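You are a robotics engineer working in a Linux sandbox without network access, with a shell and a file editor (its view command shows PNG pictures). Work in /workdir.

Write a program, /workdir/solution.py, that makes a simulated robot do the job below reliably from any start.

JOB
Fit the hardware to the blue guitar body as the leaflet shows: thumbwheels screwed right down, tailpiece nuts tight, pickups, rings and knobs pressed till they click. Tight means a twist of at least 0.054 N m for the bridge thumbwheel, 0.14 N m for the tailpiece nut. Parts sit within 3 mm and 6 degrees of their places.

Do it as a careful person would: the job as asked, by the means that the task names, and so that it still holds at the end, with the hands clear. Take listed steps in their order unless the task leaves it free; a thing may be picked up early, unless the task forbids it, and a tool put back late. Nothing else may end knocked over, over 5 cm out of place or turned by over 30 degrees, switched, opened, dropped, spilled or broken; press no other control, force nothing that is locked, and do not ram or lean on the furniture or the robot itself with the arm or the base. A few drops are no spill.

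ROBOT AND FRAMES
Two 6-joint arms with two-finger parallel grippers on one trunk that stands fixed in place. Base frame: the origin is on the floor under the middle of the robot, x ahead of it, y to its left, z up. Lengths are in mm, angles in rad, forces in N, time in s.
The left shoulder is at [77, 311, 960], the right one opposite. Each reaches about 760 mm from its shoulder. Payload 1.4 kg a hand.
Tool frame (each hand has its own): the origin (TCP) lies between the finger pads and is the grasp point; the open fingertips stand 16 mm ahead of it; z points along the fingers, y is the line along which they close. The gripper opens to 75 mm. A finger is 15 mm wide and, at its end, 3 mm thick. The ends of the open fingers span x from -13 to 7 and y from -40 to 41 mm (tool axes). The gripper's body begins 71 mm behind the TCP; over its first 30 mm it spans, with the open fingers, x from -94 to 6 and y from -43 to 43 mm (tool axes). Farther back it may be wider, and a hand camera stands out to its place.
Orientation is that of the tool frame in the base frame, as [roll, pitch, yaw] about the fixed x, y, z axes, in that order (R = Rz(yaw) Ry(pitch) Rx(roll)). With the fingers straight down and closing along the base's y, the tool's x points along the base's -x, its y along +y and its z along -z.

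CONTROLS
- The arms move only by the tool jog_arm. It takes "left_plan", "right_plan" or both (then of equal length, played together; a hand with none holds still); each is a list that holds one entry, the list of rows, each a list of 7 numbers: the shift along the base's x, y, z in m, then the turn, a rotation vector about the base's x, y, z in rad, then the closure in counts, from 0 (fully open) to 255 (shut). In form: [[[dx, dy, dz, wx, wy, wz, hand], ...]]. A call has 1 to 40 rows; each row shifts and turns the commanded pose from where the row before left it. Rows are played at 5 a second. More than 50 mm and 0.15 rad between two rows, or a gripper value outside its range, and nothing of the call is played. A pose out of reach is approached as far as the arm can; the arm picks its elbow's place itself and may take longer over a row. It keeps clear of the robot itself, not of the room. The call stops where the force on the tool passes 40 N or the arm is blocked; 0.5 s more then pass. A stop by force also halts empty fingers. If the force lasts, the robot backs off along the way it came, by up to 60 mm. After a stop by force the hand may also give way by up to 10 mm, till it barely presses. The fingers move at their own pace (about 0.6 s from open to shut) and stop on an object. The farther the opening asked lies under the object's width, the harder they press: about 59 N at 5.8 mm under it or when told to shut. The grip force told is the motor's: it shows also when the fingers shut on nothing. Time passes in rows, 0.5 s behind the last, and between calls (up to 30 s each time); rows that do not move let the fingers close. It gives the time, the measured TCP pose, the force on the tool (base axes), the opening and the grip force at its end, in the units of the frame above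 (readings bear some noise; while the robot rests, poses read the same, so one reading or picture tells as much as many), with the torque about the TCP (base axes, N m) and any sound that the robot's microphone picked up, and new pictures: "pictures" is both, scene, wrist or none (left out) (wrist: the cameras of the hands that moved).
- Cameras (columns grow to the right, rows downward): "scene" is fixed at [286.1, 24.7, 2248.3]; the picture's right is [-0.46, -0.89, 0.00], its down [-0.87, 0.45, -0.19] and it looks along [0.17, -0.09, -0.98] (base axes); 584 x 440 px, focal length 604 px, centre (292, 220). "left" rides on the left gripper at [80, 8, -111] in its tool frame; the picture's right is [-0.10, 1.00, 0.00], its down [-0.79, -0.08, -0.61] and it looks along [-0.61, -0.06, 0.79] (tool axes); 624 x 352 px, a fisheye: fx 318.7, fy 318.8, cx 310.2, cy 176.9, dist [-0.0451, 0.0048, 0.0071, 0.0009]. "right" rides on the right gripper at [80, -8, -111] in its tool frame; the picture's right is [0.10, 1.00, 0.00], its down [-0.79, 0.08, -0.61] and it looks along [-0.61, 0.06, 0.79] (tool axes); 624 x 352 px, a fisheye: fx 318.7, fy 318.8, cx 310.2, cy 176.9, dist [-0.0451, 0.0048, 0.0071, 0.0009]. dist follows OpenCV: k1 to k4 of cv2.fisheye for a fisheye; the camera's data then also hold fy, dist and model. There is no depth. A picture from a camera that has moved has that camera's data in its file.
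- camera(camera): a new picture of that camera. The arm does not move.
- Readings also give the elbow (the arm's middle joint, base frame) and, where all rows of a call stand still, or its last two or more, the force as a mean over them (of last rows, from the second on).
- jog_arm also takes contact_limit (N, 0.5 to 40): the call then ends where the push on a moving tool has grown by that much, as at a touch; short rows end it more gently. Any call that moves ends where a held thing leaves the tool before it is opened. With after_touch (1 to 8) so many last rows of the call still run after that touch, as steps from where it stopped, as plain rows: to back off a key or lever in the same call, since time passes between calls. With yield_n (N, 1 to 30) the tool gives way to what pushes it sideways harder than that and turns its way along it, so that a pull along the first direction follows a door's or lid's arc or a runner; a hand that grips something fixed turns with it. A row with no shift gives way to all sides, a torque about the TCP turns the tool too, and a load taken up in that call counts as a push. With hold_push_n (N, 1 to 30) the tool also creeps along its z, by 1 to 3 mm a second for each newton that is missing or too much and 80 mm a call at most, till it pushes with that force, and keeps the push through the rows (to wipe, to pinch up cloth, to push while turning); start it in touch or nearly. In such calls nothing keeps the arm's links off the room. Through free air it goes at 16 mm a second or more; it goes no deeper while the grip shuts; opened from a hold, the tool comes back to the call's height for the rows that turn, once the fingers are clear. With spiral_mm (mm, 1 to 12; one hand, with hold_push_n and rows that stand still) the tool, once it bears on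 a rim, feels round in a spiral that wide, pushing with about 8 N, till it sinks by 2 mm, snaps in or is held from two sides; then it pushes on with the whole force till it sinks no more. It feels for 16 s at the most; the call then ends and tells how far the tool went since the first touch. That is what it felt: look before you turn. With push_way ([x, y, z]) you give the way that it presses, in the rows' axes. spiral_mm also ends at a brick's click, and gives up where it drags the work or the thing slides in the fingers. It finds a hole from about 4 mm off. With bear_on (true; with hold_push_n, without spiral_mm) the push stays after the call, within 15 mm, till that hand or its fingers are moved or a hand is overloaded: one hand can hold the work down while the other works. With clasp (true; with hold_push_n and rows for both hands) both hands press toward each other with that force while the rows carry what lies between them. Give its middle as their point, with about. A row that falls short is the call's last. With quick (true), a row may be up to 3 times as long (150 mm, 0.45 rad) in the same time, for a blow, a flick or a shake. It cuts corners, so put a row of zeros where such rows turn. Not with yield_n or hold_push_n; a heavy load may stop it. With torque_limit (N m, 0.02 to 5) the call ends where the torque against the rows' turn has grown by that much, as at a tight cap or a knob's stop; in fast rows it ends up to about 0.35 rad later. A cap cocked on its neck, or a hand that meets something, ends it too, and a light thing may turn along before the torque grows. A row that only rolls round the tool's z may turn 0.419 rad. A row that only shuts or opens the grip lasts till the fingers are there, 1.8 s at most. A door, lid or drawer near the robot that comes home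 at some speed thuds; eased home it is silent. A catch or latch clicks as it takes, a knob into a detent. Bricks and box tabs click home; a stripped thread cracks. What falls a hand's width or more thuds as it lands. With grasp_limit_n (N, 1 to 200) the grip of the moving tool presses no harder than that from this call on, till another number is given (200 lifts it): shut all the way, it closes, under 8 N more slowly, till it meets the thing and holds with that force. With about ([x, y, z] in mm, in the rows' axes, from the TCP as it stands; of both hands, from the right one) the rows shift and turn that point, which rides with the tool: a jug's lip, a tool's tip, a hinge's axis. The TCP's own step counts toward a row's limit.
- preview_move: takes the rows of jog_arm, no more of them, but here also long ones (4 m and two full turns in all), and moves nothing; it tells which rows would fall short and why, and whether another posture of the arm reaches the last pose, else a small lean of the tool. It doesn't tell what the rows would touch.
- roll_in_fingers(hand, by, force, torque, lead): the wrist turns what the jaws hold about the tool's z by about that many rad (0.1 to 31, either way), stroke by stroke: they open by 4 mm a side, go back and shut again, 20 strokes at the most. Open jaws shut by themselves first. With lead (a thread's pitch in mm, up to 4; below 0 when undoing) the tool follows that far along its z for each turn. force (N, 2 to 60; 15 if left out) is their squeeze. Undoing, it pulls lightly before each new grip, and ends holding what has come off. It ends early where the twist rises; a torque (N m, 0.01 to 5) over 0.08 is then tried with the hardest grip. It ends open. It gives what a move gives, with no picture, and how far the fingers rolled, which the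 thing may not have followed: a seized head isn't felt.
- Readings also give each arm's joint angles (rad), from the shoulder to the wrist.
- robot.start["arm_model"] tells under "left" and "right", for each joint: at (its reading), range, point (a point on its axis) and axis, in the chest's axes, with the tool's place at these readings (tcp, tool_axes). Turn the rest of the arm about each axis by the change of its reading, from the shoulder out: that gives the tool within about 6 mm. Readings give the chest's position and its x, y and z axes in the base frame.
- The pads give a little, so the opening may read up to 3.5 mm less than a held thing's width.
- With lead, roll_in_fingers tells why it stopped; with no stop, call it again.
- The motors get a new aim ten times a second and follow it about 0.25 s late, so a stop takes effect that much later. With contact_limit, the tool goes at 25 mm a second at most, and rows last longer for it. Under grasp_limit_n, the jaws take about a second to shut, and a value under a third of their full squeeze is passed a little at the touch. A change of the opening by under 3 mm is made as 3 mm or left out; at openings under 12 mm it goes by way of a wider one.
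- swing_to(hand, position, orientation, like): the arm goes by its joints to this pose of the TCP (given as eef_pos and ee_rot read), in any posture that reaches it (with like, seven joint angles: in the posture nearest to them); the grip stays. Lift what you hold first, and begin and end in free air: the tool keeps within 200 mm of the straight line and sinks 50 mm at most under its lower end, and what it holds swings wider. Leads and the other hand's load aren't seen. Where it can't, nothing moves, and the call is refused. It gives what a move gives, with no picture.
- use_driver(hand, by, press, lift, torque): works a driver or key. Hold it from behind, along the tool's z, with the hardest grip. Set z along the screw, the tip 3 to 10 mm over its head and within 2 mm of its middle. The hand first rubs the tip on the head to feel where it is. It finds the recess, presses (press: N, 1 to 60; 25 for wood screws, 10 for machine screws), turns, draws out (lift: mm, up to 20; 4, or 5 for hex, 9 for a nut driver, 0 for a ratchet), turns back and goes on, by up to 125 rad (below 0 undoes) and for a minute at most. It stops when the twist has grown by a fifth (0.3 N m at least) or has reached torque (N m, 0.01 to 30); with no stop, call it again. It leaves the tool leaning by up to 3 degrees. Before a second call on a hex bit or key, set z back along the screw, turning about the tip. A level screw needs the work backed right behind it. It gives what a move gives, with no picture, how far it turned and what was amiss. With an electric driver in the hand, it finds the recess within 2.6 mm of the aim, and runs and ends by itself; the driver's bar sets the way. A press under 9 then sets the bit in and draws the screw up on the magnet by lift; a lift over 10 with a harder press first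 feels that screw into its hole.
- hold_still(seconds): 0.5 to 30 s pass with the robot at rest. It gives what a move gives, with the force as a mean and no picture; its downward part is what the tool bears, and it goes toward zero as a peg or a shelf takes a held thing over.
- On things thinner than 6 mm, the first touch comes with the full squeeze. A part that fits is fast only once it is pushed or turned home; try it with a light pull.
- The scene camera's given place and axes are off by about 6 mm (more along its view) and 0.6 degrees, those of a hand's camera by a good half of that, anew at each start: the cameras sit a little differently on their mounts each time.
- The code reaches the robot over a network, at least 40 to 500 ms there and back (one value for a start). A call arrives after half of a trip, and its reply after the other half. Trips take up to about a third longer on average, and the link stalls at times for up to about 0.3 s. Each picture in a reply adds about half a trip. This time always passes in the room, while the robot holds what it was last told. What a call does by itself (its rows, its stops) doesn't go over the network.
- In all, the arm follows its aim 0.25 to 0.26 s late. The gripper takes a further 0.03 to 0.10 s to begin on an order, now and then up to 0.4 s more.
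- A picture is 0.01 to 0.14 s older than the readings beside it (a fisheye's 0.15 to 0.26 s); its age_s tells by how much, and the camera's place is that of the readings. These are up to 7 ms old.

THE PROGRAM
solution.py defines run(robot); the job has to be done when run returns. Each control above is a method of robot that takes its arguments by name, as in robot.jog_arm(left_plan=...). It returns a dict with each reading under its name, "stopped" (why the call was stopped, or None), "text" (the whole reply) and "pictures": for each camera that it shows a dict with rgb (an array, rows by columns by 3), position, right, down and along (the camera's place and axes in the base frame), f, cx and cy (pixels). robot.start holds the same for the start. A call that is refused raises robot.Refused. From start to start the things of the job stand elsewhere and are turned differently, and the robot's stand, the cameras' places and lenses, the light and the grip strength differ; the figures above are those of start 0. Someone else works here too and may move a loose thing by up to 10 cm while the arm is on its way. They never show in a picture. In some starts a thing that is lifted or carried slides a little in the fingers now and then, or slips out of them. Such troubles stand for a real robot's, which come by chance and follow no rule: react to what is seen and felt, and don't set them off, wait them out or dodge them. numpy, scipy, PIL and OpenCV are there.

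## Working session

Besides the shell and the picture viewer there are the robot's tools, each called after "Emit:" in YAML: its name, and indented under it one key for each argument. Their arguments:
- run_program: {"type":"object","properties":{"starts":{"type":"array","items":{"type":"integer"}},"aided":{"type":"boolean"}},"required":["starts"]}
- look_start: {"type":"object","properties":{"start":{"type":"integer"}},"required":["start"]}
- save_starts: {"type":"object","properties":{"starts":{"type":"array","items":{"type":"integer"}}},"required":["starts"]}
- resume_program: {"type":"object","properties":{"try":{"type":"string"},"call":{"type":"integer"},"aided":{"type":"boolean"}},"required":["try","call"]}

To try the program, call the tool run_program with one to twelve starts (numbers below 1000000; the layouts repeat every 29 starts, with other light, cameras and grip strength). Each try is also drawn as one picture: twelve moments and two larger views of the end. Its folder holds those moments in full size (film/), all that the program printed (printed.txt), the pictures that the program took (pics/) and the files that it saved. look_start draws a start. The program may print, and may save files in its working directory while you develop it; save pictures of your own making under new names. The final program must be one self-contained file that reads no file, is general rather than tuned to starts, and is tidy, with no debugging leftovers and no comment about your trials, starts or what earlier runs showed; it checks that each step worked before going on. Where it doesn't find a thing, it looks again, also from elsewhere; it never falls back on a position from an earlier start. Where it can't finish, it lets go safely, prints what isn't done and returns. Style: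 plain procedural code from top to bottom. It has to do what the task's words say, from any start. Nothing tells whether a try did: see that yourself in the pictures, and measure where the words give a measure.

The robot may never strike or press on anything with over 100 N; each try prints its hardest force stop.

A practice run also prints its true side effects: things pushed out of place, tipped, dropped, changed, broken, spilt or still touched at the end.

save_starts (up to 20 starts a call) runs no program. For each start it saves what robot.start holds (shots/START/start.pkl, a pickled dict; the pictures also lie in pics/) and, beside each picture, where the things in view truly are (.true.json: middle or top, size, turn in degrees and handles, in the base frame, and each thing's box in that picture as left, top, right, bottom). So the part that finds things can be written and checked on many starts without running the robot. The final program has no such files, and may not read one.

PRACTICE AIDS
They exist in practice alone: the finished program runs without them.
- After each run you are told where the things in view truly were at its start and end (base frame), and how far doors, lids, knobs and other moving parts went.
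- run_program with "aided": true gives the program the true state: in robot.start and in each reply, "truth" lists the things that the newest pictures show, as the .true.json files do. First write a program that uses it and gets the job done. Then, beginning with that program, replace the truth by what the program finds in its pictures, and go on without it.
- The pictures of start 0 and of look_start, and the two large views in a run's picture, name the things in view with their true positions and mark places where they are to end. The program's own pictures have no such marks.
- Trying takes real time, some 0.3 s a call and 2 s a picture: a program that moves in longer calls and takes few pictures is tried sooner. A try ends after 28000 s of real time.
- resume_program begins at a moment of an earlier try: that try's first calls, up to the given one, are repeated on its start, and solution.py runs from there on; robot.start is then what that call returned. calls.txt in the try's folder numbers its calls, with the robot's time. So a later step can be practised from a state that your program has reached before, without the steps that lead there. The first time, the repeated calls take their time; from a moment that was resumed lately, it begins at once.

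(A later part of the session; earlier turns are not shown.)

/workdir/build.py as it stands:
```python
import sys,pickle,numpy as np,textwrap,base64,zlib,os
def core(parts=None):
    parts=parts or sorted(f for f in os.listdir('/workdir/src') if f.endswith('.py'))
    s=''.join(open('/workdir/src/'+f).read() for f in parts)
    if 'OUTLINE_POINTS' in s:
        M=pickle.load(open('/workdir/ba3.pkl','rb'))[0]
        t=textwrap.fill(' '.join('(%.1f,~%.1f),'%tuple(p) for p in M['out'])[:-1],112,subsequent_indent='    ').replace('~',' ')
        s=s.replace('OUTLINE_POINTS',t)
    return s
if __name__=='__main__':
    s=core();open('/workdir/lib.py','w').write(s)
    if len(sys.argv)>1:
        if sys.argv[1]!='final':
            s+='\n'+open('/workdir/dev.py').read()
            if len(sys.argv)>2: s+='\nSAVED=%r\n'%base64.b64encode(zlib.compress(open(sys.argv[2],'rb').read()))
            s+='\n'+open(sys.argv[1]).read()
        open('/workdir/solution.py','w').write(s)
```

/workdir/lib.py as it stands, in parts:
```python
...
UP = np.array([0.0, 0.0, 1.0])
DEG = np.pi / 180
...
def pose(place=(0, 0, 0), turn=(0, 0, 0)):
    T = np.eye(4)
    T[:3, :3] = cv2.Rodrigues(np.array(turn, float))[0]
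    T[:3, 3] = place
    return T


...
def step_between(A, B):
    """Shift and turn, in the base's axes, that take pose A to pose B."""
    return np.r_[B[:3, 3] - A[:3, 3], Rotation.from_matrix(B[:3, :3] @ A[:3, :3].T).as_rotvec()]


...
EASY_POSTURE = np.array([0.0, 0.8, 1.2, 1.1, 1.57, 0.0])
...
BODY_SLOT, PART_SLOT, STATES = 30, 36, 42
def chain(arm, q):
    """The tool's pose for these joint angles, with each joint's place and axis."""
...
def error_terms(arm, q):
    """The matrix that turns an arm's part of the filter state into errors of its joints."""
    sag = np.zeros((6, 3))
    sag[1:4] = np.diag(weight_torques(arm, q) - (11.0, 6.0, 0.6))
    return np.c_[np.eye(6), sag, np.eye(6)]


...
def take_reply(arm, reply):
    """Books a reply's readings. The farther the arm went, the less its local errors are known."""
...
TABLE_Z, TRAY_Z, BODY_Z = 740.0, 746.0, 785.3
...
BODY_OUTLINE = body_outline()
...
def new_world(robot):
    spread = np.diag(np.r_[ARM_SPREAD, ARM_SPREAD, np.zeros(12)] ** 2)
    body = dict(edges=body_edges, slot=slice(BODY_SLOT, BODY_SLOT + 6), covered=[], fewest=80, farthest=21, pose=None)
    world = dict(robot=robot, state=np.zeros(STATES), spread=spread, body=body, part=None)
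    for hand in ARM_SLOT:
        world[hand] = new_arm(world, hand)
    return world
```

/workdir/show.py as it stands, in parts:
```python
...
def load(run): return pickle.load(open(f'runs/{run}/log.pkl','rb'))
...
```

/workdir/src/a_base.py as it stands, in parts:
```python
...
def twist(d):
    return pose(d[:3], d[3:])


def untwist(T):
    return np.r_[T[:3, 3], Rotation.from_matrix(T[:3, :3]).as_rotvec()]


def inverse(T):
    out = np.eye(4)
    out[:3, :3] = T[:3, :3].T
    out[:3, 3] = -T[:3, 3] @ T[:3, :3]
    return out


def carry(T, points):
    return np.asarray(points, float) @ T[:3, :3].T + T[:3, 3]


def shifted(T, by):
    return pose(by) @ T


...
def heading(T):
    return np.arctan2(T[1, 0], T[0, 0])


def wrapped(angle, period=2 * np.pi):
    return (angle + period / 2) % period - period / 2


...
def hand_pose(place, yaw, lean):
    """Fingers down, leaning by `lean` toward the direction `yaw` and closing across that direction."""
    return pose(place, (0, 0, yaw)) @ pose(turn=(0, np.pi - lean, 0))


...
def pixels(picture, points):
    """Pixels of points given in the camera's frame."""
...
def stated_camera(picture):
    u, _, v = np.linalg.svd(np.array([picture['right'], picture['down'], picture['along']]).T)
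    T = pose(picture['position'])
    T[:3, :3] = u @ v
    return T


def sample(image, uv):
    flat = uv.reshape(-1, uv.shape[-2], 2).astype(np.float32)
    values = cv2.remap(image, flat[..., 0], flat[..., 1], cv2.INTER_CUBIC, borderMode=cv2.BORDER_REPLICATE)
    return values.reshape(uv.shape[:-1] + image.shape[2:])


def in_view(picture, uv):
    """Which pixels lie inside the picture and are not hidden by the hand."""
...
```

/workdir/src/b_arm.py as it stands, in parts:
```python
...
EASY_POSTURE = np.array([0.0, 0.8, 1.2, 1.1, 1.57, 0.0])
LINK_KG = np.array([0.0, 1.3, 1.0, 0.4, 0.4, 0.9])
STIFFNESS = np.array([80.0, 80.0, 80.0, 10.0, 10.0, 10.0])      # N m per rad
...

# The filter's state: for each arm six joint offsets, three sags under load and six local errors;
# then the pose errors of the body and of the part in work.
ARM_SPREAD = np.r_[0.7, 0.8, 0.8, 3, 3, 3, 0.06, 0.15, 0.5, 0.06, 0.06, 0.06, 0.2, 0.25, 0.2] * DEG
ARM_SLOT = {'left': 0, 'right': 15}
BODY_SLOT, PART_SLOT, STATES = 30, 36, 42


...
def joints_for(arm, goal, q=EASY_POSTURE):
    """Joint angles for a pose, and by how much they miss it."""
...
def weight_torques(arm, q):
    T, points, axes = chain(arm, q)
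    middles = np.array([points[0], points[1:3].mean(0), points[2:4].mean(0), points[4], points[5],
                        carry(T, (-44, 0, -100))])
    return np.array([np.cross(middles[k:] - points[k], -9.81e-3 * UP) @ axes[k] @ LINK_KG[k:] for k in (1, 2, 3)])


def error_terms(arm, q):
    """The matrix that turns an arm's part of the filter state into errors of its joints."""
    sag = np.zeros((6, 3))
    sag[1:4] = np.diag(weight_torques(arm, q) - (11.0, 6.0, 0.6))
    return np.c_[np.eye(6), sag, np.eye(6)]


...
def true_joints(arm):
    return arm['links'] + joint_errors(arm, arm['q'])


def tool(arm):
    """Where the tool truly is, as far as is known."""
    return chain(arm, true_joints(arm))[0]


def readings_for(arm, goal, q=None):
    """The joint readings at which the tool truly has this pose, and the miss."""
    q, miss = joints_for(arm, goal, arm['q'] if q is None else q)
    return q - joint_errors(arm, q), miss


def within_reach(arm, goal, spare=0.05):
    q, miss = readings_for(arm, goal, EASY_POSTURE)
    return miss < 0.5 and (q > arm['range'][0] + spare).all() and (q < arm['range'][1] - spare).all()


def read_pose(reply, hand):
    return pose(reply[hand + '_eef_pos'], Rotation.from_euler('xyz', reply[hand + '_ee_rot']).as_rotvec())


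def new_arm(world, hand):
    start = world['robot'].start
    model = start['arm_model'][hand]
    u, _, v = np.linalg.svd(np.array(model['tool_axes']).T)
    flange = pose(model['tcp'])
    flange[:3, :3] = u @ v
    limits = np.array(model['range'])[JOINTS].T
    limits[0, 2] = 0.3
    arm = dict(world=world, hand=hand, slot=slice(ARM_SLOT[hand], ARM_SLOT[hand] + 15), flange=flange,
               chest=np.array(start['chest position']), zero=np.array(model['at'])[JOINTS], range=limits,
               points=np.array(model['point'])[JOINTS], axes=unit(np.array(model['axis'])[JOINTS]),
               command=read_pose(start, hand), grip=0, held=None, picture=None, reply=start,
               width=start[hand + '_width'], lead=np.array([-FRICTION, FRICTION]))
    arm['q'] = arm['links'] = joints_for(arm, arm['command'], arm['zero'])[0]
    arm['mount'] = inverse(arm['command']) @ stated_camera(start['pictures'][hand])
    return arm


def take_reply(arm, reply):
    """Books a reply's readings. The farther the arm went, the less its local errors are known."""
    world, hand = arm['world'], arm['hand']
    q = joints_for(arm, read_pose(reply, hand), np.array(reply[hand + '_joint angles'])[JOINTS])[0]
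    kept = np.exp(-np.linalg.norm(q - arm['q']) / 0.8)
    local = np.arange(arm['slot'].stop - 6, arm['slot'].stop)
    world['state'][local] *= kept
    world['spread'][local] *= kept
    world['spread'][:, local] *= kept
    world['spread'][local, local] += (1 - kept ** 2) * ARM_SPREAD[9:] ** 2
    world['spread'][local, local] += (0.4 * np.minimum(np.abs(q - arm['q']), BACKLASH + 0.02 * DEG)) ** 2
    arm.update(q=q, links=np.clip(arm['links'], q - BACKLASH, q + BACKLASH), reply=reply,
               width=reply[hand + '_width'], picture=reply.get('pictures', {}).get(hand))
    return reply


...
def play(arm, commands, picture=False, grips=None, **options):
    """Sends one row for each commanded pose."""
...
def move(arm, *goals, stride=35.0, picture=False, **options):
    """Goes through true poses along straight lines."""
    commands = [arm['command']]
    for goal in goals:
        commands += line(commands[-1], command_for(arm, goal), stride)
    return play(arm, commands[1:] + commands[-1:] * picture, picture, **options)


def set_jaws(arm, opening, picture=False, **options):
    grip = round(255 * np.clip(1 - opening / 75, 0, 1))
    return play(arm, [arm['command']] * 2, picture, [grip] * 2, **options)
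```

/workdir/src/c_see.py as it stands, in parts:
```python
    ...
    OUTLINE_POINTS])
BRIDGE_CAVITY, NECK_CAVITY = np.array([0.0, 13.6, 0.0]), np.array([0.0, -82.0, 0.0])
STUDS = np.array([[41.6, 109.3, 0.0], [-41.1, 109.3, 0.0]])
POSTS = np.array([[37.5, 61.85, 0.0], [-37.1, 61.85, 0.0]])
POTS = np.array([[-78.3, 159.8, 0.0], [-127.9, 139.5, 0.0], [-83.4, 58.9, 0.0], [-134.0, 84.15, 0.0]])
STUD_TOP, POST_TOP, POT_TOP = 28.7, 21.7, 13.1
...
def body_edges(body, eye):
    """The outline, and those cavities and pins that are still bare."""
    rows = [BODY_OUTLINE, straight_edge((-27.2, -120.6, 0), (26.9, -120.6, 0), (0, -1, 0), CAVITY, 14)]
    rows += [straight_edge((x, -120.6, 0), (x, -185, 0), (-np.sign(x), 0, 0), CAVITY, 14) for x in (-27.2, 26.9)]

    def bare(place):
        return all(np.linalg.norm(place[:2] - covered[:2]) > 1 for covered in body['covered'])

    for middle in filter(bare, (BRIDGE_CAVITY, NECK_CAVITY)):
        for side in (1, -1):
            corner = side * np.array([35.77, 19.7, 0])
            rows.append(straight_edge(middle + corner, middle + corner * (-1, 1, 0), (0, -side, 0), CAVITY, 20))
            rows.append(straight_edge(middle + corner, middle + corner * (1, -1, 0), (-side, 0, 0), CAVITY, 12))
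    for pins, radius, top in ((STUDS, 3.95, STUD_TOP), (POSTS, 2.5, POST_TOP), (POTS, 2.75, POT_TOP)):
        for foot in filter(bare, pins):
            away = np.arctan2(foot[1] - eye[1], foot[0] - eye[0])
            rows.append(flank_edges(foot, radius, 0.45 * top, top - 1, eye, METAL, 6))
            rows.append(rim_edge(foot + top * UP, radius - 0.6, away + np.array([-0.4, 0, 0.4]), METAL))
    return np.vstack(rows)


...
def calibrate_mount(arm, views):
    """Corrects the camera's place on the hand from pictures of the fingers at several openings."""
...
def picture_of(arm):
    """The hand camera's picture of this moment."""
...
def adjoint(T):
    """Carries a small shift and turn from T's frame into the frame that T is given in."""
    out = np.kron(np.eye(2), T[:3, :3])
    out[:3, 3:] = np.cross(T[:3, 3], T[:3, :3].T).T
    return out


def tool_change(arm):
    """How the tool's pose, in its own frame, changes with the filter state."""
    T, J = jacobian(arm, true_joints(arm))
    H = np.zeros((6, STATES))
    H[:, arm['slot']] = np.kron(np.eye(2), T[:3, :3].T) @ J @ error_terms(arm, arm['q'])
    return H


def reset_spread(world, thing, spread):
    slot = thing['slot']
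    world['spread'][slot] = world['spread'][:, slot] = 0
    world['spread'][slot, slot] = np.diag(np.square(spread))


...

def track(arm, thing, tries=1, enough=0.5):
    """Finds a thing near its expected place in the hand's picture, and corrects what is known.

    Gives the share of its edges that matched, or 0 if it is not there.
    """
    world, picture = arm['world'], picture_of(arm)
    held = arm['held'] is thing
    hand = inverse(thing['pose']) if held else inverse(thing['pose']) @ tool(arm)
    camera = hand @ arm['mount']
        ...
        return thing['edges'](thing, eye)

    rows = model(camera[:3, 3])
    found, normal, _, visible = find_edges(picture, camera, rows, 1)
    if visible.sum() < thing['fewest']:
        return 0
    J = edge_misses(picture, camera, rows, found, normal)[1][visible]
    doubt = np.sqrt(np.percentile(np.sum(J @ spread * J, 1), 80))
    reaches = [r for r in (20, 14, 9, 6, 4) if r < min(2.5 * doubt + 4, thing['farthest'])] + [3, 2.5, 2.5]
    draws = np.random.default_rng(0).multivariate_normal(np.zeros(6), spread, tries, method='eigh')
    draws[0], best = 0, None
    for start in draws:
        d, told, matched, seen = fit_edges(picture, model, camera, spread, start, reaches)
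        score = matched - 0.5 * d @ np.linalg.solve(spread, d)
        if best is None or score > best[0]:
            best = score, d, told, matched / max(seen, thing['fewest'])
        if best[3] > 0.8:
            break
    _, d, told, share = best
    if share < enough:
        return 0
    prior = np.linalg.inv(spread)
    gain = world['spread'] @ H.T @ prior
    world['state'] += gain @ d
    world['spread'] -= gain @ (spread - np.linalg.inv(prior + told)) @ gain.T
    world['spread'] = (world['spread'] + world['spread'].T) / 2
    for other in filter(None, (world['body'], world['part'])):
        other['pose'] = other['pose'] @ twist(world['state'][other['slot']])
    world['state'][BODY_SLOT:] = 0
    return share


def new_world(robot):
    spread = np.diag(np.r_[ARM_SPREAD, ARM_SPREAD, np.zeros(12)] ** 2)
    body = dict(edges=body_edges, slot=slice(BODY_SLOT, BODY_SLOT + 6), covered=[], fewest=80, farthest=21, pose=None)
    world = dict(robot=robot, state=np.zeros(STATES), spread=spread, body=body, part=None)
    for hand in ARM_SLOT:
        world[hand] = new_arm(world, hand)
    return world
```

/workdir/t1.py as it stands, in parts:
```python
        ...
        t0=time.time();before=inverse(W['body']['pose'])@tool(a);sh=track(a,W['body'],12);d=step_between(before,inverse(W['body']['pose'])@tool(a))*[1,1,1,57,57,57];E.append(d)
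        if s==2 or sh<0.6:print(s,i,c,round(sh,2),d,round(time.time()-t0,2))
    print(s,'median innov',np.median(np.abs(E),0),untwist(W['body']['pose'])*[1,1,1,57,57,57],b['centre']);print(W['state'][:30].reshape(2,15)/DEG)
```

```bash
cd /workdir; python3 - <<'EOF'
s=open('src/c_see.py').read()
old=s[s.index("    prior = np.linalg.inv(spread)\n    gain"):s.index("def new_world")]
new='''    prior = np.linalg.inv(spread)
    gain = world['spread'] @ H.T @ prior
    world['state'] += gain @ d
    for other in filter(None, (world['body'], world['part'])):
        other['pose'] = other['pose'] @ twist(world['state'][other['slot']])
    world['state'][BODY_SLOT:] = 0
    if again and (np.linalg.norm(d[:3]) > 4 or np.linalg.norm(d[3:]) > 0.02):
        return track(arm, thing, 1, enough, again - 1)
    world['spread'] -= gain @ (spread - np.linalg.inv(prior + told)) @ gain.T
    world['spread'] = (world['spread'] + world['spread'].T) / 2
    return share


'''
s=s.replace(old,new).replace("def track(arm, thing, tries=1, enough=0.5):","def track(arm, thing, tries=1, enough=0.5, again=2):")
s=s.replace("< min(2.5 * doubt + 4, thing['farthest'])]","< min(2.5 * doubt + 4, thing['farthest'] if again == 2 else 7)]")
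open('src/c_see.py','w').write(s)
EOF
python3 build.py; sed -i 's/if s==2 or sh<0.6/if sh<0.6/' t1.py; python3 t1.py
```

```text
[-0.13 -0.03  0.15 -0.01  0.03 -0.01]
[-0.16 -0.   -0.09 -0.01  0.07  0.  ]
2 23 left 0 [0. 0. 0. 0. 0. 0.] 0.53
2 median innov [0.56 0.51 0.33 0.12 0.08 0.07] [623.05  28.81 785.22  -0.11   0.25  -1.92] [610.0, 51.0, 777.0]
[[ 1.05 -0.17 -0.66 -3.55 -2.8   0.89  0.1  -0.04  0.41 -0.01 -0.   -0.   -0.    0.   -0.  ]
 [-1.54 -0.24  0.04  0.75  2.45 -2.84  0.09  0.06  0.38  0.    0.    0.    0.    0.    0.  ]]
[-0.21 -0.18 -0.06 -0.03  0.11 -0.07]
[-0.07  0.06 -0.06  0.01  0.03  0.02]
7 median innov [0.5  0.46 0.31 0.08 0.11 0.05] [620.29  24.15 786.04   0.     0.18   1.44] [610.0, 0.0, 777.0]
[[-0.89 -0.43 -0.29  0.48  3.51 -3.37  0.06  0.16  0.07  0.01  0.    0.    0.    0.01  0.  ]
 [ 1.29 -0.18 -0.64 -2.63 -1.27  5.75  0.08  0.02  0.07  0.    0.   -0.   -0.01  0.    0.  ]]
[-0.23  0.13  0.22  0.03  0.07  0.05]
[-0.03 -0.1   0.03 -0.03  0.   -0.03]
8 median innov [0.36 0.41 0.31 0.08 0.06 0.06] [608.16 -86.67 785.77  -0.01   0.25   0.78] [610.0, -99.0, 777.0]
[[-1.32 -0.66  1.03  2.23  0.1  -1.87  0.08  0.09  0.21  0.    0.    0.    0.   -0.   -0.01]
 [ 0.01 -0.88  0.88 -0.48 -1.67  3.94  0.13  0.02  0.03 -0.    0.    0.   -0.   -0.    0.  ]]
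[-0.25 -0.14  0.01 -0.03  0.1  -0.04]
[-0.08  0.55 -0.19  0.13  0.06  0.17]
15 median innov [0.4  0.44 0.3  0.13 0.08 0.07] [616.08  12.06 785.16  -0.12   0.3    1.19] [610.0, 0.0, 777.0]
[[-1.72 -0.27  0.11  0.91 -0.86  2.61  0.08  0.04  0.02  0.    0.    0.    0.    0.01  0.  ]
 [ 1.21 -0.45 -0.02 -2.03  0.52 -2.55  0.1  -0.05  0.13 -0.   -0.   -0.   -0.01 -0.01  0.01]]
```

```bash
cd /workdir; cat > cal5.py <<'EOF'
from lib import *
import pickle,types,sys
np.set_printoptions(precision=2,suppress=True,linewidth=200)
D=[d for d in pickle.load(open('cal1.pkl','rb')) if d['ok']>0.84 and d['n']>280]
def T_(R,t): T=pose(t);T[:3,:3]=R;return T
A={}
for s in(2,7,8,15):
    L=pickle.load(open(f'runs/008_start{s}/log.pkl','rb'));W=new_world(types.SimpleNamespace(start=L[0]))
    for i,l in enumerate(L[1:],1):
        c='left' if 2<=i<=33 else 'right';take_reply(W[c],l)
        for d in D:
            if (d['s'],d['i'])==(s,i): d.update(arm=W[c],ql=W[c]['links'],qq=W[c]['q'],T=T_(d['R'],d['t']),E=error_terms(W[c],W[c]['q'])[:,:9])
def pred(d,x):
    q=d['ql']+d['E']@x[:9]*DEG+x[9:15]*0.01*(d['qq']-EASY_POSTURE)+x[27:33]*DEG*np.sign(d['qq']-d['ql'])
    return twist(x[15:21]*[1,1,1,DEG,DEG,DEG])@chain(d['arm'],q)[0]@twist(x[21:27]*[1,1,1,DEG,DEG,DEG])
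def res(x,S): return np.array([step_between(pred(d,x),pose(d['org']+(d['t']-d['org'])*(1+x[33]/100))@T_(d['R'],[0,0,0]))*[1,1,1,200,200,200] for d in S])
for name,PR in dict(base=dict(),scale=dict(s=2),b=dict(b=15),br=dict(b=15,br=0.5),t=dict(t=15),tr=dict(t=15,tr=1),all=dict(s=2,b=15,t=15,br=.5,tr=1,bl=0.1)).items():
    pr=np.r_[1.5,1.5,1.5,3,3,3,.15,.3,.5,[PR.get('s',1e-4)]*6,[PR.get('b',1e-4)]*3,[PR.get('br',1e-4)]*3,[PR.get('t',1e-4)]*3,[PR.get('tr',1e-4)]*3,[PR.get('bl',1e-4)]*6,0.5]
    print(name)
    for s in(2,7,8,15):
      for c in('left','right'):
        S=[d for d in D if d['s']==s and d['c']==c and not(s==2 and d['i']==3)];x=np.zeros(34)
        for it in range(4):
            e=res(x,S).ravel();J=np.array([(res(x+1e-3*v,S).ravel()-e)/1e-3 for v in np.eye(34)]).T;w=6/(1+(e/(20 if it<2 else 1))**2)
            x-=np.linalg.solve((J.T*w)@J+np.diag(pr**-2),J.T@(w*e)+x/pr**2)
        e=res(x,S);print(s,c[0],'mad',np.median(np.abs(e),0)*1.48,'dq',x[:9],*[x[a:b] for k,a,b in(('s',9,15),('b',15,18),('br',18,21),('t',21,24),('tr',24,27),('bl',27,33)) if k in PR],x[33:])
EOF
time python3 cal5.py
```

```text
base
2 l mad [3.06 1.79 1.67 0.78 0.81 0.39] dq [-0.24 -4.05  6.32 -6.74 -2.37  1.43  0.19  0.47  0.03] [-2.89]
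2 r mad [0.75 0.61 0.3  0.47 0.44 0.3 ] dq [ 1.   -0.2   0.23  0.36  2.66 -2.3   0.05  0.17  0.18] [-0.]
7 l mad [1.01 0.82 0.33 0.46 0.72 0.19] dq [ 1.62  0.2  -0.9   0.52  3.83 -2.28  0.01  0.27  0.23] [-0.42]
7 r mad [3.59 1.88 0.78 0.76 1.51 0.17] dq [-0.03 -4.28  6.64 -5.91 -1.23  5.86  0.29 -0.19  0.34] [-2.12]
8 l mad [1.74 1.45 0.75 0.52 0.75 0.21] dq [-0.61  0.86 -1.13  2.7   0.18 -2.01 -0.03 -0.    0.4 ] [0.76]
8 r mad [0.88 0.52 0.33 1.   0.26 0.37] dq [-1.12 -1.17  1.73 -1.23 -1.76  3.52  0.07  0.47 -0.18] [-0.67]
15 l mad [0.31 0.52 0.74 0.75 0.31 0.32] dq [-0.48 -0.16  0.3   0.5  -0.68  2.6   0.03  0.22  0.01] [-0.65]
15 r mad [2.14 1.86 0.46 1.01 1.01 0.38] dq [ 0.9  -2.88  4.34 -4.11  0.94 -1.54  0.21 -0.23 -0.02] [-1.17]
scale
2 l mad [1.03 0.72 1.9  0.86 0.77 0.31] dq [-0.64 -4.58  7.11 -7.14 -2.35  1.45 -0.05  0.37 -0.74] [ 1.95 -2.21 -5.02 -3.53  0.7   0.25] [-2.49]
2 r mad [0.47 0.54 0.28 0.22 0.42 0.36] dq [ 0.87 -0.29  0.29  0.43  2.63 -2.28  0.09  0.18  0.17] [ 0.4   0.33  0.65  0.24 -1.06  0.17] [0.22]
7 l mad [0.89 0.84 0.3  0.49 0.9  0.18] dq [ 1.62  0.29 -0.94  0.56  3.86 -2.26 -0.03  0.33  0.38] [ 0.04  0.54  0.15  0.54 -0.59 -0.17] [-0.47]
7 r mad [0.93 0.55 0.92 0.66 1.49 0.33] dq [-0.3  -3.87  6.9  -6.49 -1.13  5.91 -0.36  0.05 -0.38] [ 1.26  1.49 -6.21 -4.61 -1.74  0.21] [-2.47]
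8 l mad [0.54 0.67 0.5  0.35 0.87 0.1 ] dq [-0.88  0.73 -1.35  3.3   0.16 -2.05  0.16  0.16  0.67] [ 0.71  0.95  3.27  2.83 -0.52 -0.04] [1.19]
8 r mad [0.6  0.51 0.31 0.6  0.38 0.29] dq [-0.92 -1.11  1.75 -1.36 -1.69  3.57  0.03  0.42  0.1 ] [-0.88 -0.51 -0.68  0.03 -1.21 -0.17] [-1.3]
15 l mad [0.3  0.39 0.71 0.56 0.49 0.29] dq [-0.57 -0.15  0.33  0.55 -0.62  2.6  -0.01  0.29 -0.02] [ 0.31  0.65  0.19  0.17 -1.66 -0.03] [-0.48]
15 r mad [0.51 0.69 0.66 0.91 0.96 0.52] dq [ 0.76 -2.62  4.46 -4.5   0.97 -1.51 -0.12  0.02 -0.35] [ 0.64  0.93 -2.99 -2.32 -1.87  0.03] [-1.6]
b
2 l mad [0.27 0.64 1.18 0.68 0.32 0.39] dq [-0.59 -0.28 -0.43 -3.8  -2.5   1.09  0.04  0.28  0.13] [-19.76   4.81  -1.78] [-1.13]
2 r mad [0.49 0.61 0.33 0.41 0.38 0.28] dq [ 0.75 -0.37  0.63  0.11  2.58 -2.54  0.07  0.17  0.28] [-0.43  2.24  0.52] [-0.07]
7 l mad [0.42 0.58 0.29 0.46 0.46 0.19] dq [ 0.77 -0.2  -0.39  0.3   3.55 -3.11  0.03  0.26  0.06] [-2.57 -6.92 -0.78] [-0.49]
7 r mad [0.35 0.79 0.25 0.49 0.42 0.19] dq [ 0.14  0.19 -0.6  -3.18 -1.11  6.    0.04  0.03  0.09] [-18.87 -11.05   1.31] [-0.1]
8 l mad [0.37 0.55 0.52 0.27 0.33 0.21] dq [ 0.02 -0.48  0.3   2.62  0.37 -1.41  0.04  0.17  0.26] [ 9.13  0.06 -4.17] [-0.62]
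8 r mad [0.31 0.27 0.19 0.83 0.22 0.31] dq [-0.52 -1.02  1.32 -1.05 -1.57  4.1   0.07  0.21  0.1 ] [-0.39 -4.52 -0.42] [-0.45]
15 l mad [0.43 0.56 0.66 0.54 0.43 0.29] dq [-0.12  0.16 -0.01  0.52 -0.57  2.94  0.01  0.24 -0.  ] [0.31 3.28 1.05] [-0.49]
15 r mad [0.28 0.78 0.44 0.94 0.16 0.38] dq [ 0.19 -0.11  0.4  -3.08  0.71 -2.23  0.06 -0.07  0.21] [-14.1   -0.93   3.07] [-0.09]
br
2 l mad [0.16 0.52 0.23 0.47 0.39 0.33] dq [-0.52  0.3  -0.6  -3.73 -2.96  1.23  0.05  0.08  0.22] [-8.21  9.47 -4.09] [ 0.24 -0.66  0.12] [-1.11]
2 r mad [0.4  0.52 0.2  0.42 0.44 0.26] dq [ 0.63  0.36  0.5   0.16  2.14 -2.35  0.06  0.18  0.23] [12.74  0.01 -0.9 ] [-0.07 -0.8   0.14] [-0.24]
7 l mad [0.38 0.59 0.25 0.29 0.44 0.17] dq [ 0.64  0.59 -0.44  0.32  3.49 -3.07  0.03  0.28  0.07] [  8.7  -11.61  -0.26] [-0.3  -0.71 -0.14] [-0.58]
7 r mad [0.36 0.71 0.25 0.29 0.32 0.18] dq [ 0.16  0.55 -0.65 -3.23 -1.33  6.02  0.03  0.08  0.05] [-13.26 -12.45   0.91] [-0.08 -0.33 -0.07] [-0.13]
8 l mad [0.39 0.4  0.3  0.3  0.36 0.18] dq [-0.02 -0.32  0.34  2.55 -0.13 -1.19  0.05  0.2   0.15] [15.74  8.15 -6.08] [ 0.41 -0.39 -0.08] [-0.55]
8 r mad [0.38 0.36 0.19 0.33 0.16 0.32] dq [-0.6  -0.05  1.15 -0.95 -1.73  4.09  0.06  0.23  0.13] [14.81 -2.83 -1.48] [ 0.09 -0.93  0.02] [-0.56]
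15 l mad [0.44 0.4  0.31 0.36 0.24 0.1 ] dq [-0.3   0.83 -0.02  0.65 -1.16  3.01  0.04  0.17  0.05] [17.34  5.46 -1.97] [ 0.14 -1.01 -0.06] [-0.64]
15 r mad [0.32 0.63 0.32 0.41 0.21 0.38] dq [ 0.07  0.95  0.27 -3.13  0.27 -2.19  0.04  0.04  0.13] [ 1.54 -1.18  2.64] [-0.01 -0.97  0.02] [-0.18]
t
2 l mad [1.69 2.15 1.26 0.85 0.5  0.4 ] dq [-0.14 -3.56  6.46 -7.38 -2.32  1.52  0.17  0.17  0.05] [ 3.48  1.6  -7.84] [-0.84]
2 r mad [0.55 0.47 0.33 0.52 0.49 0.28] dq [ 0.99  0.2   0.32 -0.06  2.67 -2.31  0.03  0.2  -0.04] [-0.23 -0.01 -3.09] [-0.19]
7 l mad [0.78 0.54 0.39 0.46 0.68 0.19] dq [ 1.5   0.69 -1.07  0.24  3.79 -2.4  -0.02  0.07  0.24] [ 0.84 -0.73 -3.25] [-0.28]
7 r mad [1.9  1.61 0.93 0.55 1.01 0.19] dq [ 0.08 -3.55  5.12 -5.17 -1.18  5.96  0.26 -0.62  0.89] [ 5.26 -1.38 -0.56] [-1.44]
8 l mad [0.88 1.05 0.69 0.54 0.7  0.23] dq [-0.44  0.92 -1.09  2.6   0.23 -1.84 -0.04  0.28  0.29] [-2.22  1.24  0.79] [-0.24]
8 r mad [0.64 0.48 0.33 0.98 0.33 0.35] dq [-1.03 -1.25  1.59 -1.05 -1.73  3.62  0.08  0.51  0.06] [ 0.93 -0.74  0.77] [-0.46]
15 l mad [0.55 0.33 0.64 0.68 0.27 0.33] dq [-0.45  0.35  0.18  0.17 -0.67  2.63  0.01  0.16 -0.15] [ 0.49  0.6  -3.46] [-0.55]
15 r mad [1.37 1.63 0.61 0.86 0.74 0.38] dq [ 0.88 -2.21  3.13 -3.62  0.95 -1.57  0.19 -0.5   0.32] [ 3.81  0.38 -0.8 ] [-0.91]
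tr
2 l mad [1.77 2.07 1.29 0.53 0.45 0.43] dq [-0.17 -3.31  6.2  -7.2  -2.41  1.33  0.16  0.09 -0.03] [ 3.35  1.44 -8.52] [ 0.03 -0.26 -0.15] [-0.88]
2 r mad [0.51 0.45 0.34 0.55 0.38 0.3 ] dq [ 1.02  0.23  0.3  -0.03  2.78 -2.05  0.03  0.18 -0.05] [-0.3  -0.12 -3.18] [-0.1  -0.06 -0.23] [-0.18]
7 l mad [0.75 0.52 0.36 0.43 0.53 0.18] dq [ 1.54  0.9  -1.37  0.52  3.96 -2.11 -0.03  0.03  0.21] [ 0.75 -0.6  -3.5 ] [ 0.2  -0.18  0.24] [-0.3]
7 r mad [2.35 1.74 1.04 0.57 0.7  0.34] dq [ 0.09 -3.28  4.64 -4.58 -1.01  5.38  0.25 -0.67  0.89] [ 4.79 -0.47 -0.4 ] [-0.13 -0.41  0.6 ] [-1.47]
8 l mad [0.83 1.04 0.71 0.64 0.67 0.26] dq [-0.41  0.9  -1.03  2.5   0.33 -1.63 -0.04  0.29  0.27] [-2.16  1.32  0.74] [0.11 0.07 0.18] [-0.28]
8 r mad [0.65 0.52 0.34 0.81 0.24 0.26] dq [-1.03 -1.04  1.3  -0.74 -1.68  3.26  0.07  0.39  0.04] [ 0.73 -0.33  0.49] [ 0.02 -0.27  0.36] [-0.48]
15 l mad [0.55 0.34 0.55 0.37 0.27 0.34] dq [-0.45  0.59 -0.17  0.51 -0.63  2.38 -0.01  0.1  -0.09] [ 0.32  0.3  -3.67] [ 0.11 -0.25 -0.27] [-0.6]
15 r mad [1.3  1.62 0.59 0.98 0.7  0.57] dq [ 0.85 -1.87  2.69 -3.2   0.9  -1.41  0.17 -0.54  0.3 ] [ 3.47  0.35 -1.29] [ 0.08 -0.33 -0.16] [-0.95]
all
2 l mad [0.24 0.32 0.22 0.21 0.28 0.17] dq [-0.56  0.23 -1.13 -3.17 -2.91  1.09  0.07 -0.02  0.26] [ 0.26  0.54  0.8   0.22 -1.    0.02] [-11.84  10.73  -4.68] [ 0.31 -0.46  0.14] [ 0.55 -0.1  -0.07] [ 0.1  -0.17 -0.12] [ 0.01  0.02 -0.02  0.    0.04  0.02] [-0.46]
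2 r mad [0.34 0.23 0.22 0.24 0.26 0.18] dq [ 0.61  0.44 -0.05  0.9   2.34 -1.98  0.08  0.05  0.12] [ 0.54  0.12  0.32 -0.1  -0.59  0.1 ] [14.81  1.09 -4.46] [ 0.   -0.83  0.15] [ 0.23 -0.05 -1.91] [-0.08 -0.2  -0.22] [-0.01 -0.01 -0.02 -0.01  0.01  0.  ] [-0.21]
7 l mad [0.2  0.25 0.31 0.17 0.34 0.16] dq [ 0.52  0.52 -0.72  0.81  3.67 -2.75  0.02  0.16  0.15] [ 0.39  0.9   0.61  0.14 -1.09 -0.18] [  8.06 -11.85  -2.8 ] [-0.23 -0.58 -0.12] [ 0.9   0.33 -2.06] [ 0.2 -0.2  0.3] [-0.01 -0.01 -0.    0.04  0.03  0.01] [-0.35]
7 r mad [0.19 0.24 0.23 0.23 0.16 0.13] dq [ 0.24  0.46 -0.6  -3.04 -1.05  5.54 -0.   -0.08  0.03] [ 0.22  0.3  -0.2  -0.32 -0.8  -0.06] [ -9.9  -10.23  -2.3 ] [ 0.02 -0.38 -0.04] [ 0.82  0.17 -2.61] [-0.13 -0.03  0.62] [ 0.02  0.01 -0.01  0.02  0.01  0.03] [-0.23]
8 l mad [0.19 0.37 0.14 0.15 0.21 0.17] dq [-0.2  -0.18 -0.03  3.05 -0.02 -1.16  0.11  0.06  0.14] [ 0.33  0.12  0.59  0.15 -0.92 -0.1 ] [17.95  5.87 -8.02] [ 0.34 -0.54 -0.07] [ 0.6   0.17 -1.32] [ 0.19 -0.09  0.13] [-0.04  0.01  0.03  0.03 -0.   -0.05] [-0.16]
8 r mad [0.12 0.24 0.18 0.13 0.16 0.2 ] dq [-0.4   0.15  0.16 -0.45 -1.61  3.83  0.09  0.14 -0.06] [-0.02 -0.04  0.63  0.07 -1.08 -0.08] [ 7.92 -7.14 -2.4 ] [-0.05 -0.6  -0.01] [ 0.15  0.65 -1.02] [-0.04 -0.17  0.42] [0.02 0.04 0.03 0.02 0.04 0.01] [-0.22]
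15 l mad [0.17 0.21 0.26 0.14 0.19 0.13] dq [-0.38  0.86 -0.14  0.84 -1.01  2.71  0.04 -0.    0.18] [ 0.28  0.28  0.37  0.33 -0.92 -0.11] [16.15  5.38 -3.37] [ 0.19 -0.85 -0.05] [ 0.77 -0.3  -2.64] [ 0.15 -0.19 -0.3 ] [-0.01  0.02  0.03  0.04  0.02  0.01] [-0.48]
15 r mad [0.18 0.27 0.22 0.33 0.23 0.17] dq [ 0.13  0.72 -0.17 -2.45  0.43 -1.86  0.1  -0.18 -0.06] [ 0.3  -0.39  0.02 -0.74 -0.45 -0.19] [ 4.68  0.77 -3.  ] [ 0.11 -1.02  0.04] [ 0.76 -0.35 -2.71] [-0.02 -0.01 -0.21] [ 0.03  0.01  0.01  0.03 -0.01  0.03] [-0.18]
real	0m22.507s
user	0m22.555s
sys	0m0.128s
```

```bash
cd /workdir; python3 - <<'EOF'
s=open('src/b_arm.py').read()
s=s.replace('''# The filter's state: for each arm six joint offsets, three sags under load and six local errors;
# then the pose errors of the body and of the part in work.
ARM_SPREAD = np.r_[0.7, 0.8, 0.8, 3, 3, 3, 0.06, 0.15, 0.5, 0.06, 0.06, 0.06, 0.2, 0.25, 0.2] * DEG
ARM_SLOT = {'left': 0, 'right': 15}
BODY_SLOT, PART_SLOT, STATES = 30, 36, 42
''','''# The filter's state holds, for each arm, the shift and tilt of its base, six joint offsets, four sags under
# load and six local joint errors; then the pose errors of the body and of the part in work.
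LOCAL_SPREAD = np.array([0.05, 0.05, 0.05, 0.15, 0.15, 0.12]) * DEG
ARM_SPREAD = np.r_[12, 9, 3, np.r_[0.2, 0.4, 0.01, 0.6, 0.6, 0.6, 3, 3, 3, 0.06, 0.15, 0.4, 1] * DEG, LOCAL_SPREAD]
ARM_SLOT = {'left': 0, 'right': 22}
BODY_SLOT, PART_SLOT, STATES = 44, 50, 56
''')
s=s.replace("for k in (1, 2, 3)])","for k in range(1, 5)])")
s=s.replace('''    sag = np.zeros((6, 3))
    sag[1:4] = np.diag(weight_torques(arm, q) - (11.0, 6.0, 0.6))
    return np.c_[np.eye(6), sag, np.eye(6)]
''','''    sag = np.zeros((6, 4))
    sag[1:5] = np.diag(weight_torques(arm, q) - (11.0, 6.0, 0.6, 0.0))
    return np.c_[np.zeros((6, 6)), np.eye(6), sag, np.eye(6)]
''')
s=s.replace('''def tool(arm):
    """Where the tool truly is, as far as is known."""
    return chain(arm, true_joints(arm))[0]
''','''def base_error(arm):
    return WORK_MIDDLE @ twist(arm['world']['state'][arm['slot']][:6]) @ inverse(WORK_MIDDLE)


def tool(arm):
    """Where the tool truly is, as far as is known."""
    return base_error(arm) @ chain(arm, true_joints(arm))[0]
''')
s=s.replace("    q, miss = joints_for(arm, goal, arm['q'] if q is None else q)","    q, miss = joints_for(arm, inverse(base_error(arm)) @ goal, arm['q'] if q is None else q)")
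s=s.replace("ARM_SLOT[hand] + 15","ARM_SLOT[hand] + len(ARM_SPREAD)").replace("ARM_SPREAD[9:] ** 2","LOCAL_SPREAD ** 2")
s=s.replace("LINK_KG =","WORK_MIDDLE = pose((450, 0, 800))\nLINK_KG =")
open('src/b_arm.py','w').write(s)
s=open('src/c_see.py').read()
s=s.replace('''error_terms(arm, arm['q'])
    return H''','''error_terms(arm, arm['q'])
    H[:, arm['slot']][:, :6] = adjoint(inverse(T) @ WORK_MIDDLE)
    return H''')
s=s.replace("np.array([0.0, 13.6, 0.0]), np.array([0.0, -82.0, 0.0])","np.array([0.0, 13.55, 0.0]), np.array([0.0, -81.75, 0.0])")
s=s.replace("[[41.6, 109.3, 0.0], [-41.1, 109.3, 0.0]]","[[41.4, 109.0, 0.0], [-41.0, 109.0, 0.0]]").replace("[[37.5, 61.85, 0.0], [-37.1, 61.85, 0.0]]","[[37.35, 61.65, 0.0], [-37.0, 61.65, 0.0]]")
s=s.replace("[[-78.3, 159.8, 0.0], [-127.9, 139.5, 0.0], [-83.4, 58.9, 0.0], [-134.0, 84.15, 0.0]]","[[-78.05, 159.3, 0.0], [-127.5, 139.1, 0.0], [-83.2, 58.75, 0.0], [-133.55, 83.9, 0.0]]")
s=s.replace("-120.6","-120.2").replace("(-27.2, ","(-27.1, ").replace("26.9","26.8").replace("35.77, 19.7","35.66, 19.65")
open('src/c_see.py','w').write(s)
s=open('build.py').read().replace("for p in M['out']","for p in M['out']*0.997");open('build.py','w').write(s)
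EOF
sed -i "s/W\['state'\]\[:30\].reshape(2,15)\/DEG/(W['state'][:44].reshape(2,22)\/np.r_[1,1,1,[DEG]*19])[:,:16]/" t1.py; python3 build.py; python3 t1.py
```

```text
[-0.13 -0.03  0.15 -0.01  0.03 -0.01]
[-0.16 -0.   -0.09 -0.01  0.07  0.  ]
2 23 left 0 [0. 0. 0. 0. 0. 0.] 0.29
2 median innov [0.32 0.34 0.28 0.08 0.06 0.05] [617.1   38.06 785.08  -0.05   0.08  -0.93] [610.0, 51.0, 777.0]
[[-8.82  1.84  1.29  0.2  -0.55 -0.    0.27  0.38 -0.91 -3.56 -2.98  1.18  0.08 -0.07  0.37  0.4 ]
 [ 4.61 -4.92  3.1  -0.01 -0.74  0.    0.05  0.34  0.08  0.63  2.28 -2.18  0.07  0.11  0.26  0.3 ]]
[-0.21 -0.18 -0.06 -0.03  0.11 -0.07]
[-0.07  0.06 -0.06  0.01  0.03  0.02]
7 median innov [0.31 0.39 0.24 0.06 0.08 0.04] [614.14   8.4  785.2    0.04   0.06   0.2 ] [610.0, 0.0, 777.0]
[[  3.5   -1.67   2.66  -0.2   -0.7   -0.     0.71   0.27  -0.55   0.67   3.54  -3.03   0.06   0.12   0.19   0.98]
 [-11.36  -6.23  -0.87   0.08  -0.09   0.     0.48  -0.04  -0.65  -2.76  -1.08   6.12   0.06   0.05   0.04   0.63]]
[-0.23  0.13  0.22  0.03  0.07  0.05]
[-0.03 -0.1   0.03 -0.03  0.   -0.03]
8 median innov [0.24 0.37 0.26 0.08 0.05 0.03] [607.19 -95.9  785.17  -0.05   0.09   0.25] [610.0, -99.0, 777.0]
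[[ 7.09  0.95 -0.75  0.05 -0.61 -0.   -0.11 -0.17  0.42  2.64  0.01 -1.14  0.07  0.09  0.24  0.8 ]
 [-1.45 -5.95  3.11  0.09 -0.6  -0.   -0.17 -0.14  0.7  -0.62 -1.55  4.25  0.09  0.    0.14  0.71]]
[-0.25 -0.14  0.01 -0.03  0.1  -0.04]
[-0.08  0.55 -0.19  0.13  0.06  0.17]
15 median innov [0.23 0.33 0.22 0.08 0.05 0.06] [614.55  -4.03 784.94  -0.05   0.09  -0.27] [610.0, 0.0, 777.0]
[[ 9.45  0.92  3.43  0.12 -0.83 -0.    0.06  0.47  0.    0.8  -1.1   2.99  0.07  0.02  0.1   0.48]
 [-6.37 -4.38  2.63  0.03 -0.67  0.    0.08  0.08  0.03 -2.2   0.42 -2.17  0.09  0.01  0.09  0.6 ]]
```

```bash
cd /workdir; sed -i "s/np.r_\[0.2, 0.4, 0.01/np.r_[0.2, 0.7, 0.01/" src/b_arm.py; cat > src/d_body.py <<'EOF'


# ---------------------------------------------------------------- finding the body

SIDE = {'left': 1, 'right': -1}


def azimuth(arm, place):
    away = np.asarray(place)[:2] - arm['points'][0, :2]
    return np.arctan2(away[1], away[0])


def least_lean(arm, places, yaw):
    """The smallest lean with which the hand reaches all these places, or None."""
    for lean in np.arange(0, 48, 2) * DEG:
        if all(within_reach(arm, hand_pose(place, yaw, lean)) for place in places):
            return lean
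    return None


def plan_view(picture, camera, corner, shape, height, scale):
    """The picture drawn on a level plane, rows along x and columns along y, and what is in view of it."""
    x, y = np.indices(shape) * scale
    points = carry(inverse(camera), np.stack([corner[0] + x, corner[1] + y, height + 0 * x], -1))
    uv = pixels(picture, points)
    return sample(picture['rgb'].astype(np.float32), uv), in_view(picture, uv) & (points[..., 2] > 20)


def guess_body(picture, camera):
    """The body's pose by the blue patch that it makes in a picture."""
    corner, scale, half = np.array([100.0, -600.0]), 4.0, 64
    image, seen = plan_view(picture, camera, corner, (250, 300), BODY_Z, scale)
    blue = np.float32(seen * ((image[..., 2] > image[..., 0] + 6) - 0.35))
    guesses = []
    for yaw in np.arange(-180, 180, 6) * DEG:
        shape = np.zeros((2 * half + 1,) * 2, np.float32)
        cv2.fillPoly(shape, [np.int32(carry(pose(turn=yaw * UP), BODY_OUTLINE[:, :3])[:, 1::-1] / scale + half + 0.5)], 1)
        _, score, _, (column, row) = cv2.minMaxLoc(cv2.matchTemplate(blue, shape, cv2.TM_CCORR))
        guesses.append((score, yaw, *(corner + scale * (np.array([row, column]) + half))))
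    _, yaw, x, y = max(guesses)
    return pose((x, y, BODY_Z), yaw * UP)


def viewpoint(arm, place, target, lean=0.2):
    """A hand pose at this place whose camera faces the target."""
    away = np.asarray(target)[:2] - np.asarray(place)[:2]
    return hand_pose(place, np.arctan2(away[1], away[0]), lean)


def park(arm):
    side = SIDE[arm['hand']]
    move(arm, shifted(tool(arm), max(0, 900 - tool(arm)[2, 3]) * UP), hand_pose((330, side * 390, 950), 0, 0.1))


def calibrate_camera(arm):
    move(arm, hand_pose((400, SIDE[arm['hand']] * 130, 900), -SIDE[arm['hand']] * 0.45, 0))
    views = []
    for opening in (50, 25, 0, 75):
        set_jaws(arm, opening)
        set_jaws(arm, opening, picture=True)
        views.append((arm['picture'], arm['width']))
    calibrate_mount(arm, views)


def find_body(arm):
    """Finds the body with the scene camera's help, or else with the hand's camera alone."""
    world, body, side = arm['world'], arm['world']['body'], SIDE[arm['hand']]
    for place in ((400, 120, 940), (380, 20, 960), (420, 220, 920), (340, 100, 1000)):
        scene = world['robot'].camera(camera='scene')['pictures']['scene']
        guess = guess_body(scene, stated_camera(scene))
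        move(arm, viewpoint(arm, np.multiply(place, (1, side, 1)), guess[:3, 3], 0.1), picture=True)
        for body['pose'] in (guess, guess_body(picture_of(arm), tool(arm) @ arm['mount'])):
            reset_spread(world, body, (15, 15, 0.5, 0.001, 0.001, 0.05))
            if track(arm, body, tries=25, enough=0.65):
                return True
    return False


def learn_arm(arm):
    """Looks at the body from several poses, which tells the arm's errors."""
    body, side, seen = arm['world']['body'], SIDE[arm['hand']], 0
    for place, turn, lean in (((400, 100, 930), 0, 0.1), ((470, 180, 880), 0.35, 0.4), ((440, 0, 870), -0.3, 0.35),
                              ((370, 40, 860), 0.4, 0.05)):
        place = np.multiply(place, (1, side, 1)) + (0, 0.5 * body['pose'][1, 3], 0)
        view = viewpoint(arm, place, body['pose'][:3, 3], lean)
        view = hand_pose(place, heading(view) + np.pi + side * turn, lean)
        if within_reach(arm, view):
            move(arm, view, picture=True)
            seen += track(arm, body, tries=25, enough=0.65) > 0
    return seen >= 2
EOF
cat > dev.py <<'EOF'
import pickle as _pk, base64 as _b64, zlib as _zl, traceback as _tb
np.set_printoptions(precision=2,suppress=True,linewidth=200)
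SNAPS=[];TRUTH={};NCALL=[0];SAVED=None
_take=take_reply
def take_reply(arm,reply):
    NCALL[0]+=1
    for t in reply.get('truth',[]):
        old=TRUTH.setdefault(t['name'],[]);old[:]=[o for o in old if np.linalg.norm(np.subtract(o['centre'],t['centre']))>15]+[t]
    ex=[l for l in reply['text'].split('\n') if not l.startswith(('left_','right_','time','chest','left joints','right joints'))]
    if ex or reply['stopped']: print('   >>',reply['time'],reply['stopped'],ex)
    return _take(arm,reply)
def snap(arm,tag,**k):
    p=picture_of(arm);w=arm['world']
    q={a:b for a,b in p.items() if a not in('rgb','float','hidden')};q['png']=cv2.imencode('.png',p['rgb'])[1]
    SNAPS.append(dict(tag=tag,hand=arm['hand'],pic=q,tool=tool(arm),mount=arm['mount'],width=arm['width'],body=w['body']['pose'],time=arm['reply']['time'],
       part=None if w['part'] is None else dict(w['part'],edges=None),held=arm['held'] is not None,truth=arm['reply'].get('truth'),**k))
def checkpoint(world,name):
    w=dict(world,robot=None)
    def strip(t): return None if t is None else {k:(v.__name__ if callable(v) else v) for k,v in t.items()}
    for h in SIDE: w[h]=dict(world[h],world=None,picture=None,held=world[h]['held'] is not None,reply={k:v for k,v in world[h]['reply'].items() if k!='pictures'})
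    w['body']=strip(w['body']);w['part']=strip(w['part'])
    _pk.dump((w,TRUTH),open(f'cp_{name}.pkl','wb'));print('CHECKPOINT',name,max(world[h]['reply']['time'] for h in SIDE))
def restore(robot):
    w,t=_pk.loads(_zl.decompress(_b64.b64decode(SAVED)));TRUTH.update(t);w['robot']=robot
    for k in('body','part'):
        if w[k]: w[k]['edges']=globals()[w[k]['edges']]
    for h in SIDE: w[h]['world']=w;w[h]['held']=w['part'] if w[h]['held'] else None
    return w
def finish():
    _pk.dump(SNAPS,open('snaps.pkl','wb'))
def u6(d): return np.array(d)*[1,1,1,57.3,57.3,57.3]
def startup(robot):
    for t in robot.start.get('truth',[]): TRUTH.setdefault(t['name'],[]).append(t)
    world=new_world(robot)
    for hand in('left','right'):
        arm=world[hand];calibrate_camera(arm)
        if hand=='left': print('found',find_body(arm),u6(untwist(world['body']['pose'])))
        print('learn',learn_arm(arm),u6(untwist(world['body']['pose'])));park(arm)
    return world
def from_truth(world,p):
    b=TRUTH['blue guitar body'][-1];T=pose((b['centre'][0]+.1,b['centre'][1]+1.4,BODY_Z),(b['yaw']+90)*DEG*UP)
    return carry(world['body']['pose']@inverse(T),p)
EOF
cat > ex5.py <<'EOF'
def run(robot):
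    try:
        world=startup(robot)
        for hand in('left','right'):
            arm=world[hand];side=SIDE[hand];b=world['body']['pose'][:3,3]
            yc=b[1]+(340 if side>0 else -340)
            for place,lean in(((330,yc,900),-0.1),((420,yc,900),0.1),((330,yc,980),-0.2),((470,yc-side*40,860),0.25)):
                v=hand_pose(place,0,lean)
                if not within_reach(arm,v): v=hand_pose(place,0,lean+0.25)
                move(arm,v,picture=True);print(track(arm,world['body']));snap(arm,'over')
            for name in (('bridge thumbwheel','tailpiece nut','gold volume knob','black tone knob') if side>0 else ('stop tailpiece','saddle bridge','pickup ring','black bridge pickup','silver neck pickup')):
                for t in list(TRUTH.get(name,[]))[:2 if side>0 else 1]:
                    p=from_truth(world,t['centre']);yaw=azimuth(arm,p) if side>0 else wrapped((t['yaw']+90)*DEG,np.pi)
                    lean=least_lean(arm,[p+(8,0,0),p+40*UP],yaw)
                    if lean is None: print('no reach',name,p);continue
                    for back,up in((30,50),(8,28)):
                        move(arm,hand_pose(p+up*UP,yaw,lean)@pose((0,0,-back)),picture=True)
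                        s=track(arm,world['body']);snap(arm,name,true=t,est=p,share=s)
                    move(arm,shifted(tool(arm),40*UP))
            if side>0:
                v=hand_pose((500,200,860),azimuth(arm,(500,200)),0.4);move(arm,v);q0=joints_for(arm,arm['command'],arm['q'])[0];qs=arm['q']
                for k in list(range(1,9))+list(range(7,-9,-1))+list(range(-7,5)):
                    d=k*0.12*DEG*np.array([0.6,1,-1,1,1,1]);play(arm,[chain(arm,q0+d)[0]]);print('ramp',d/DEG,(arm['q']-q0)/DEG,read_pose(arm['reply'],hand)[:3,3])
            park(arm)
    except Exception: _tb.print_exc();print(_tb.format_exc())
    finish()
EOF
python3 build.py ex5.py; python3 -c "import solution"
```

```text
(no output)
```

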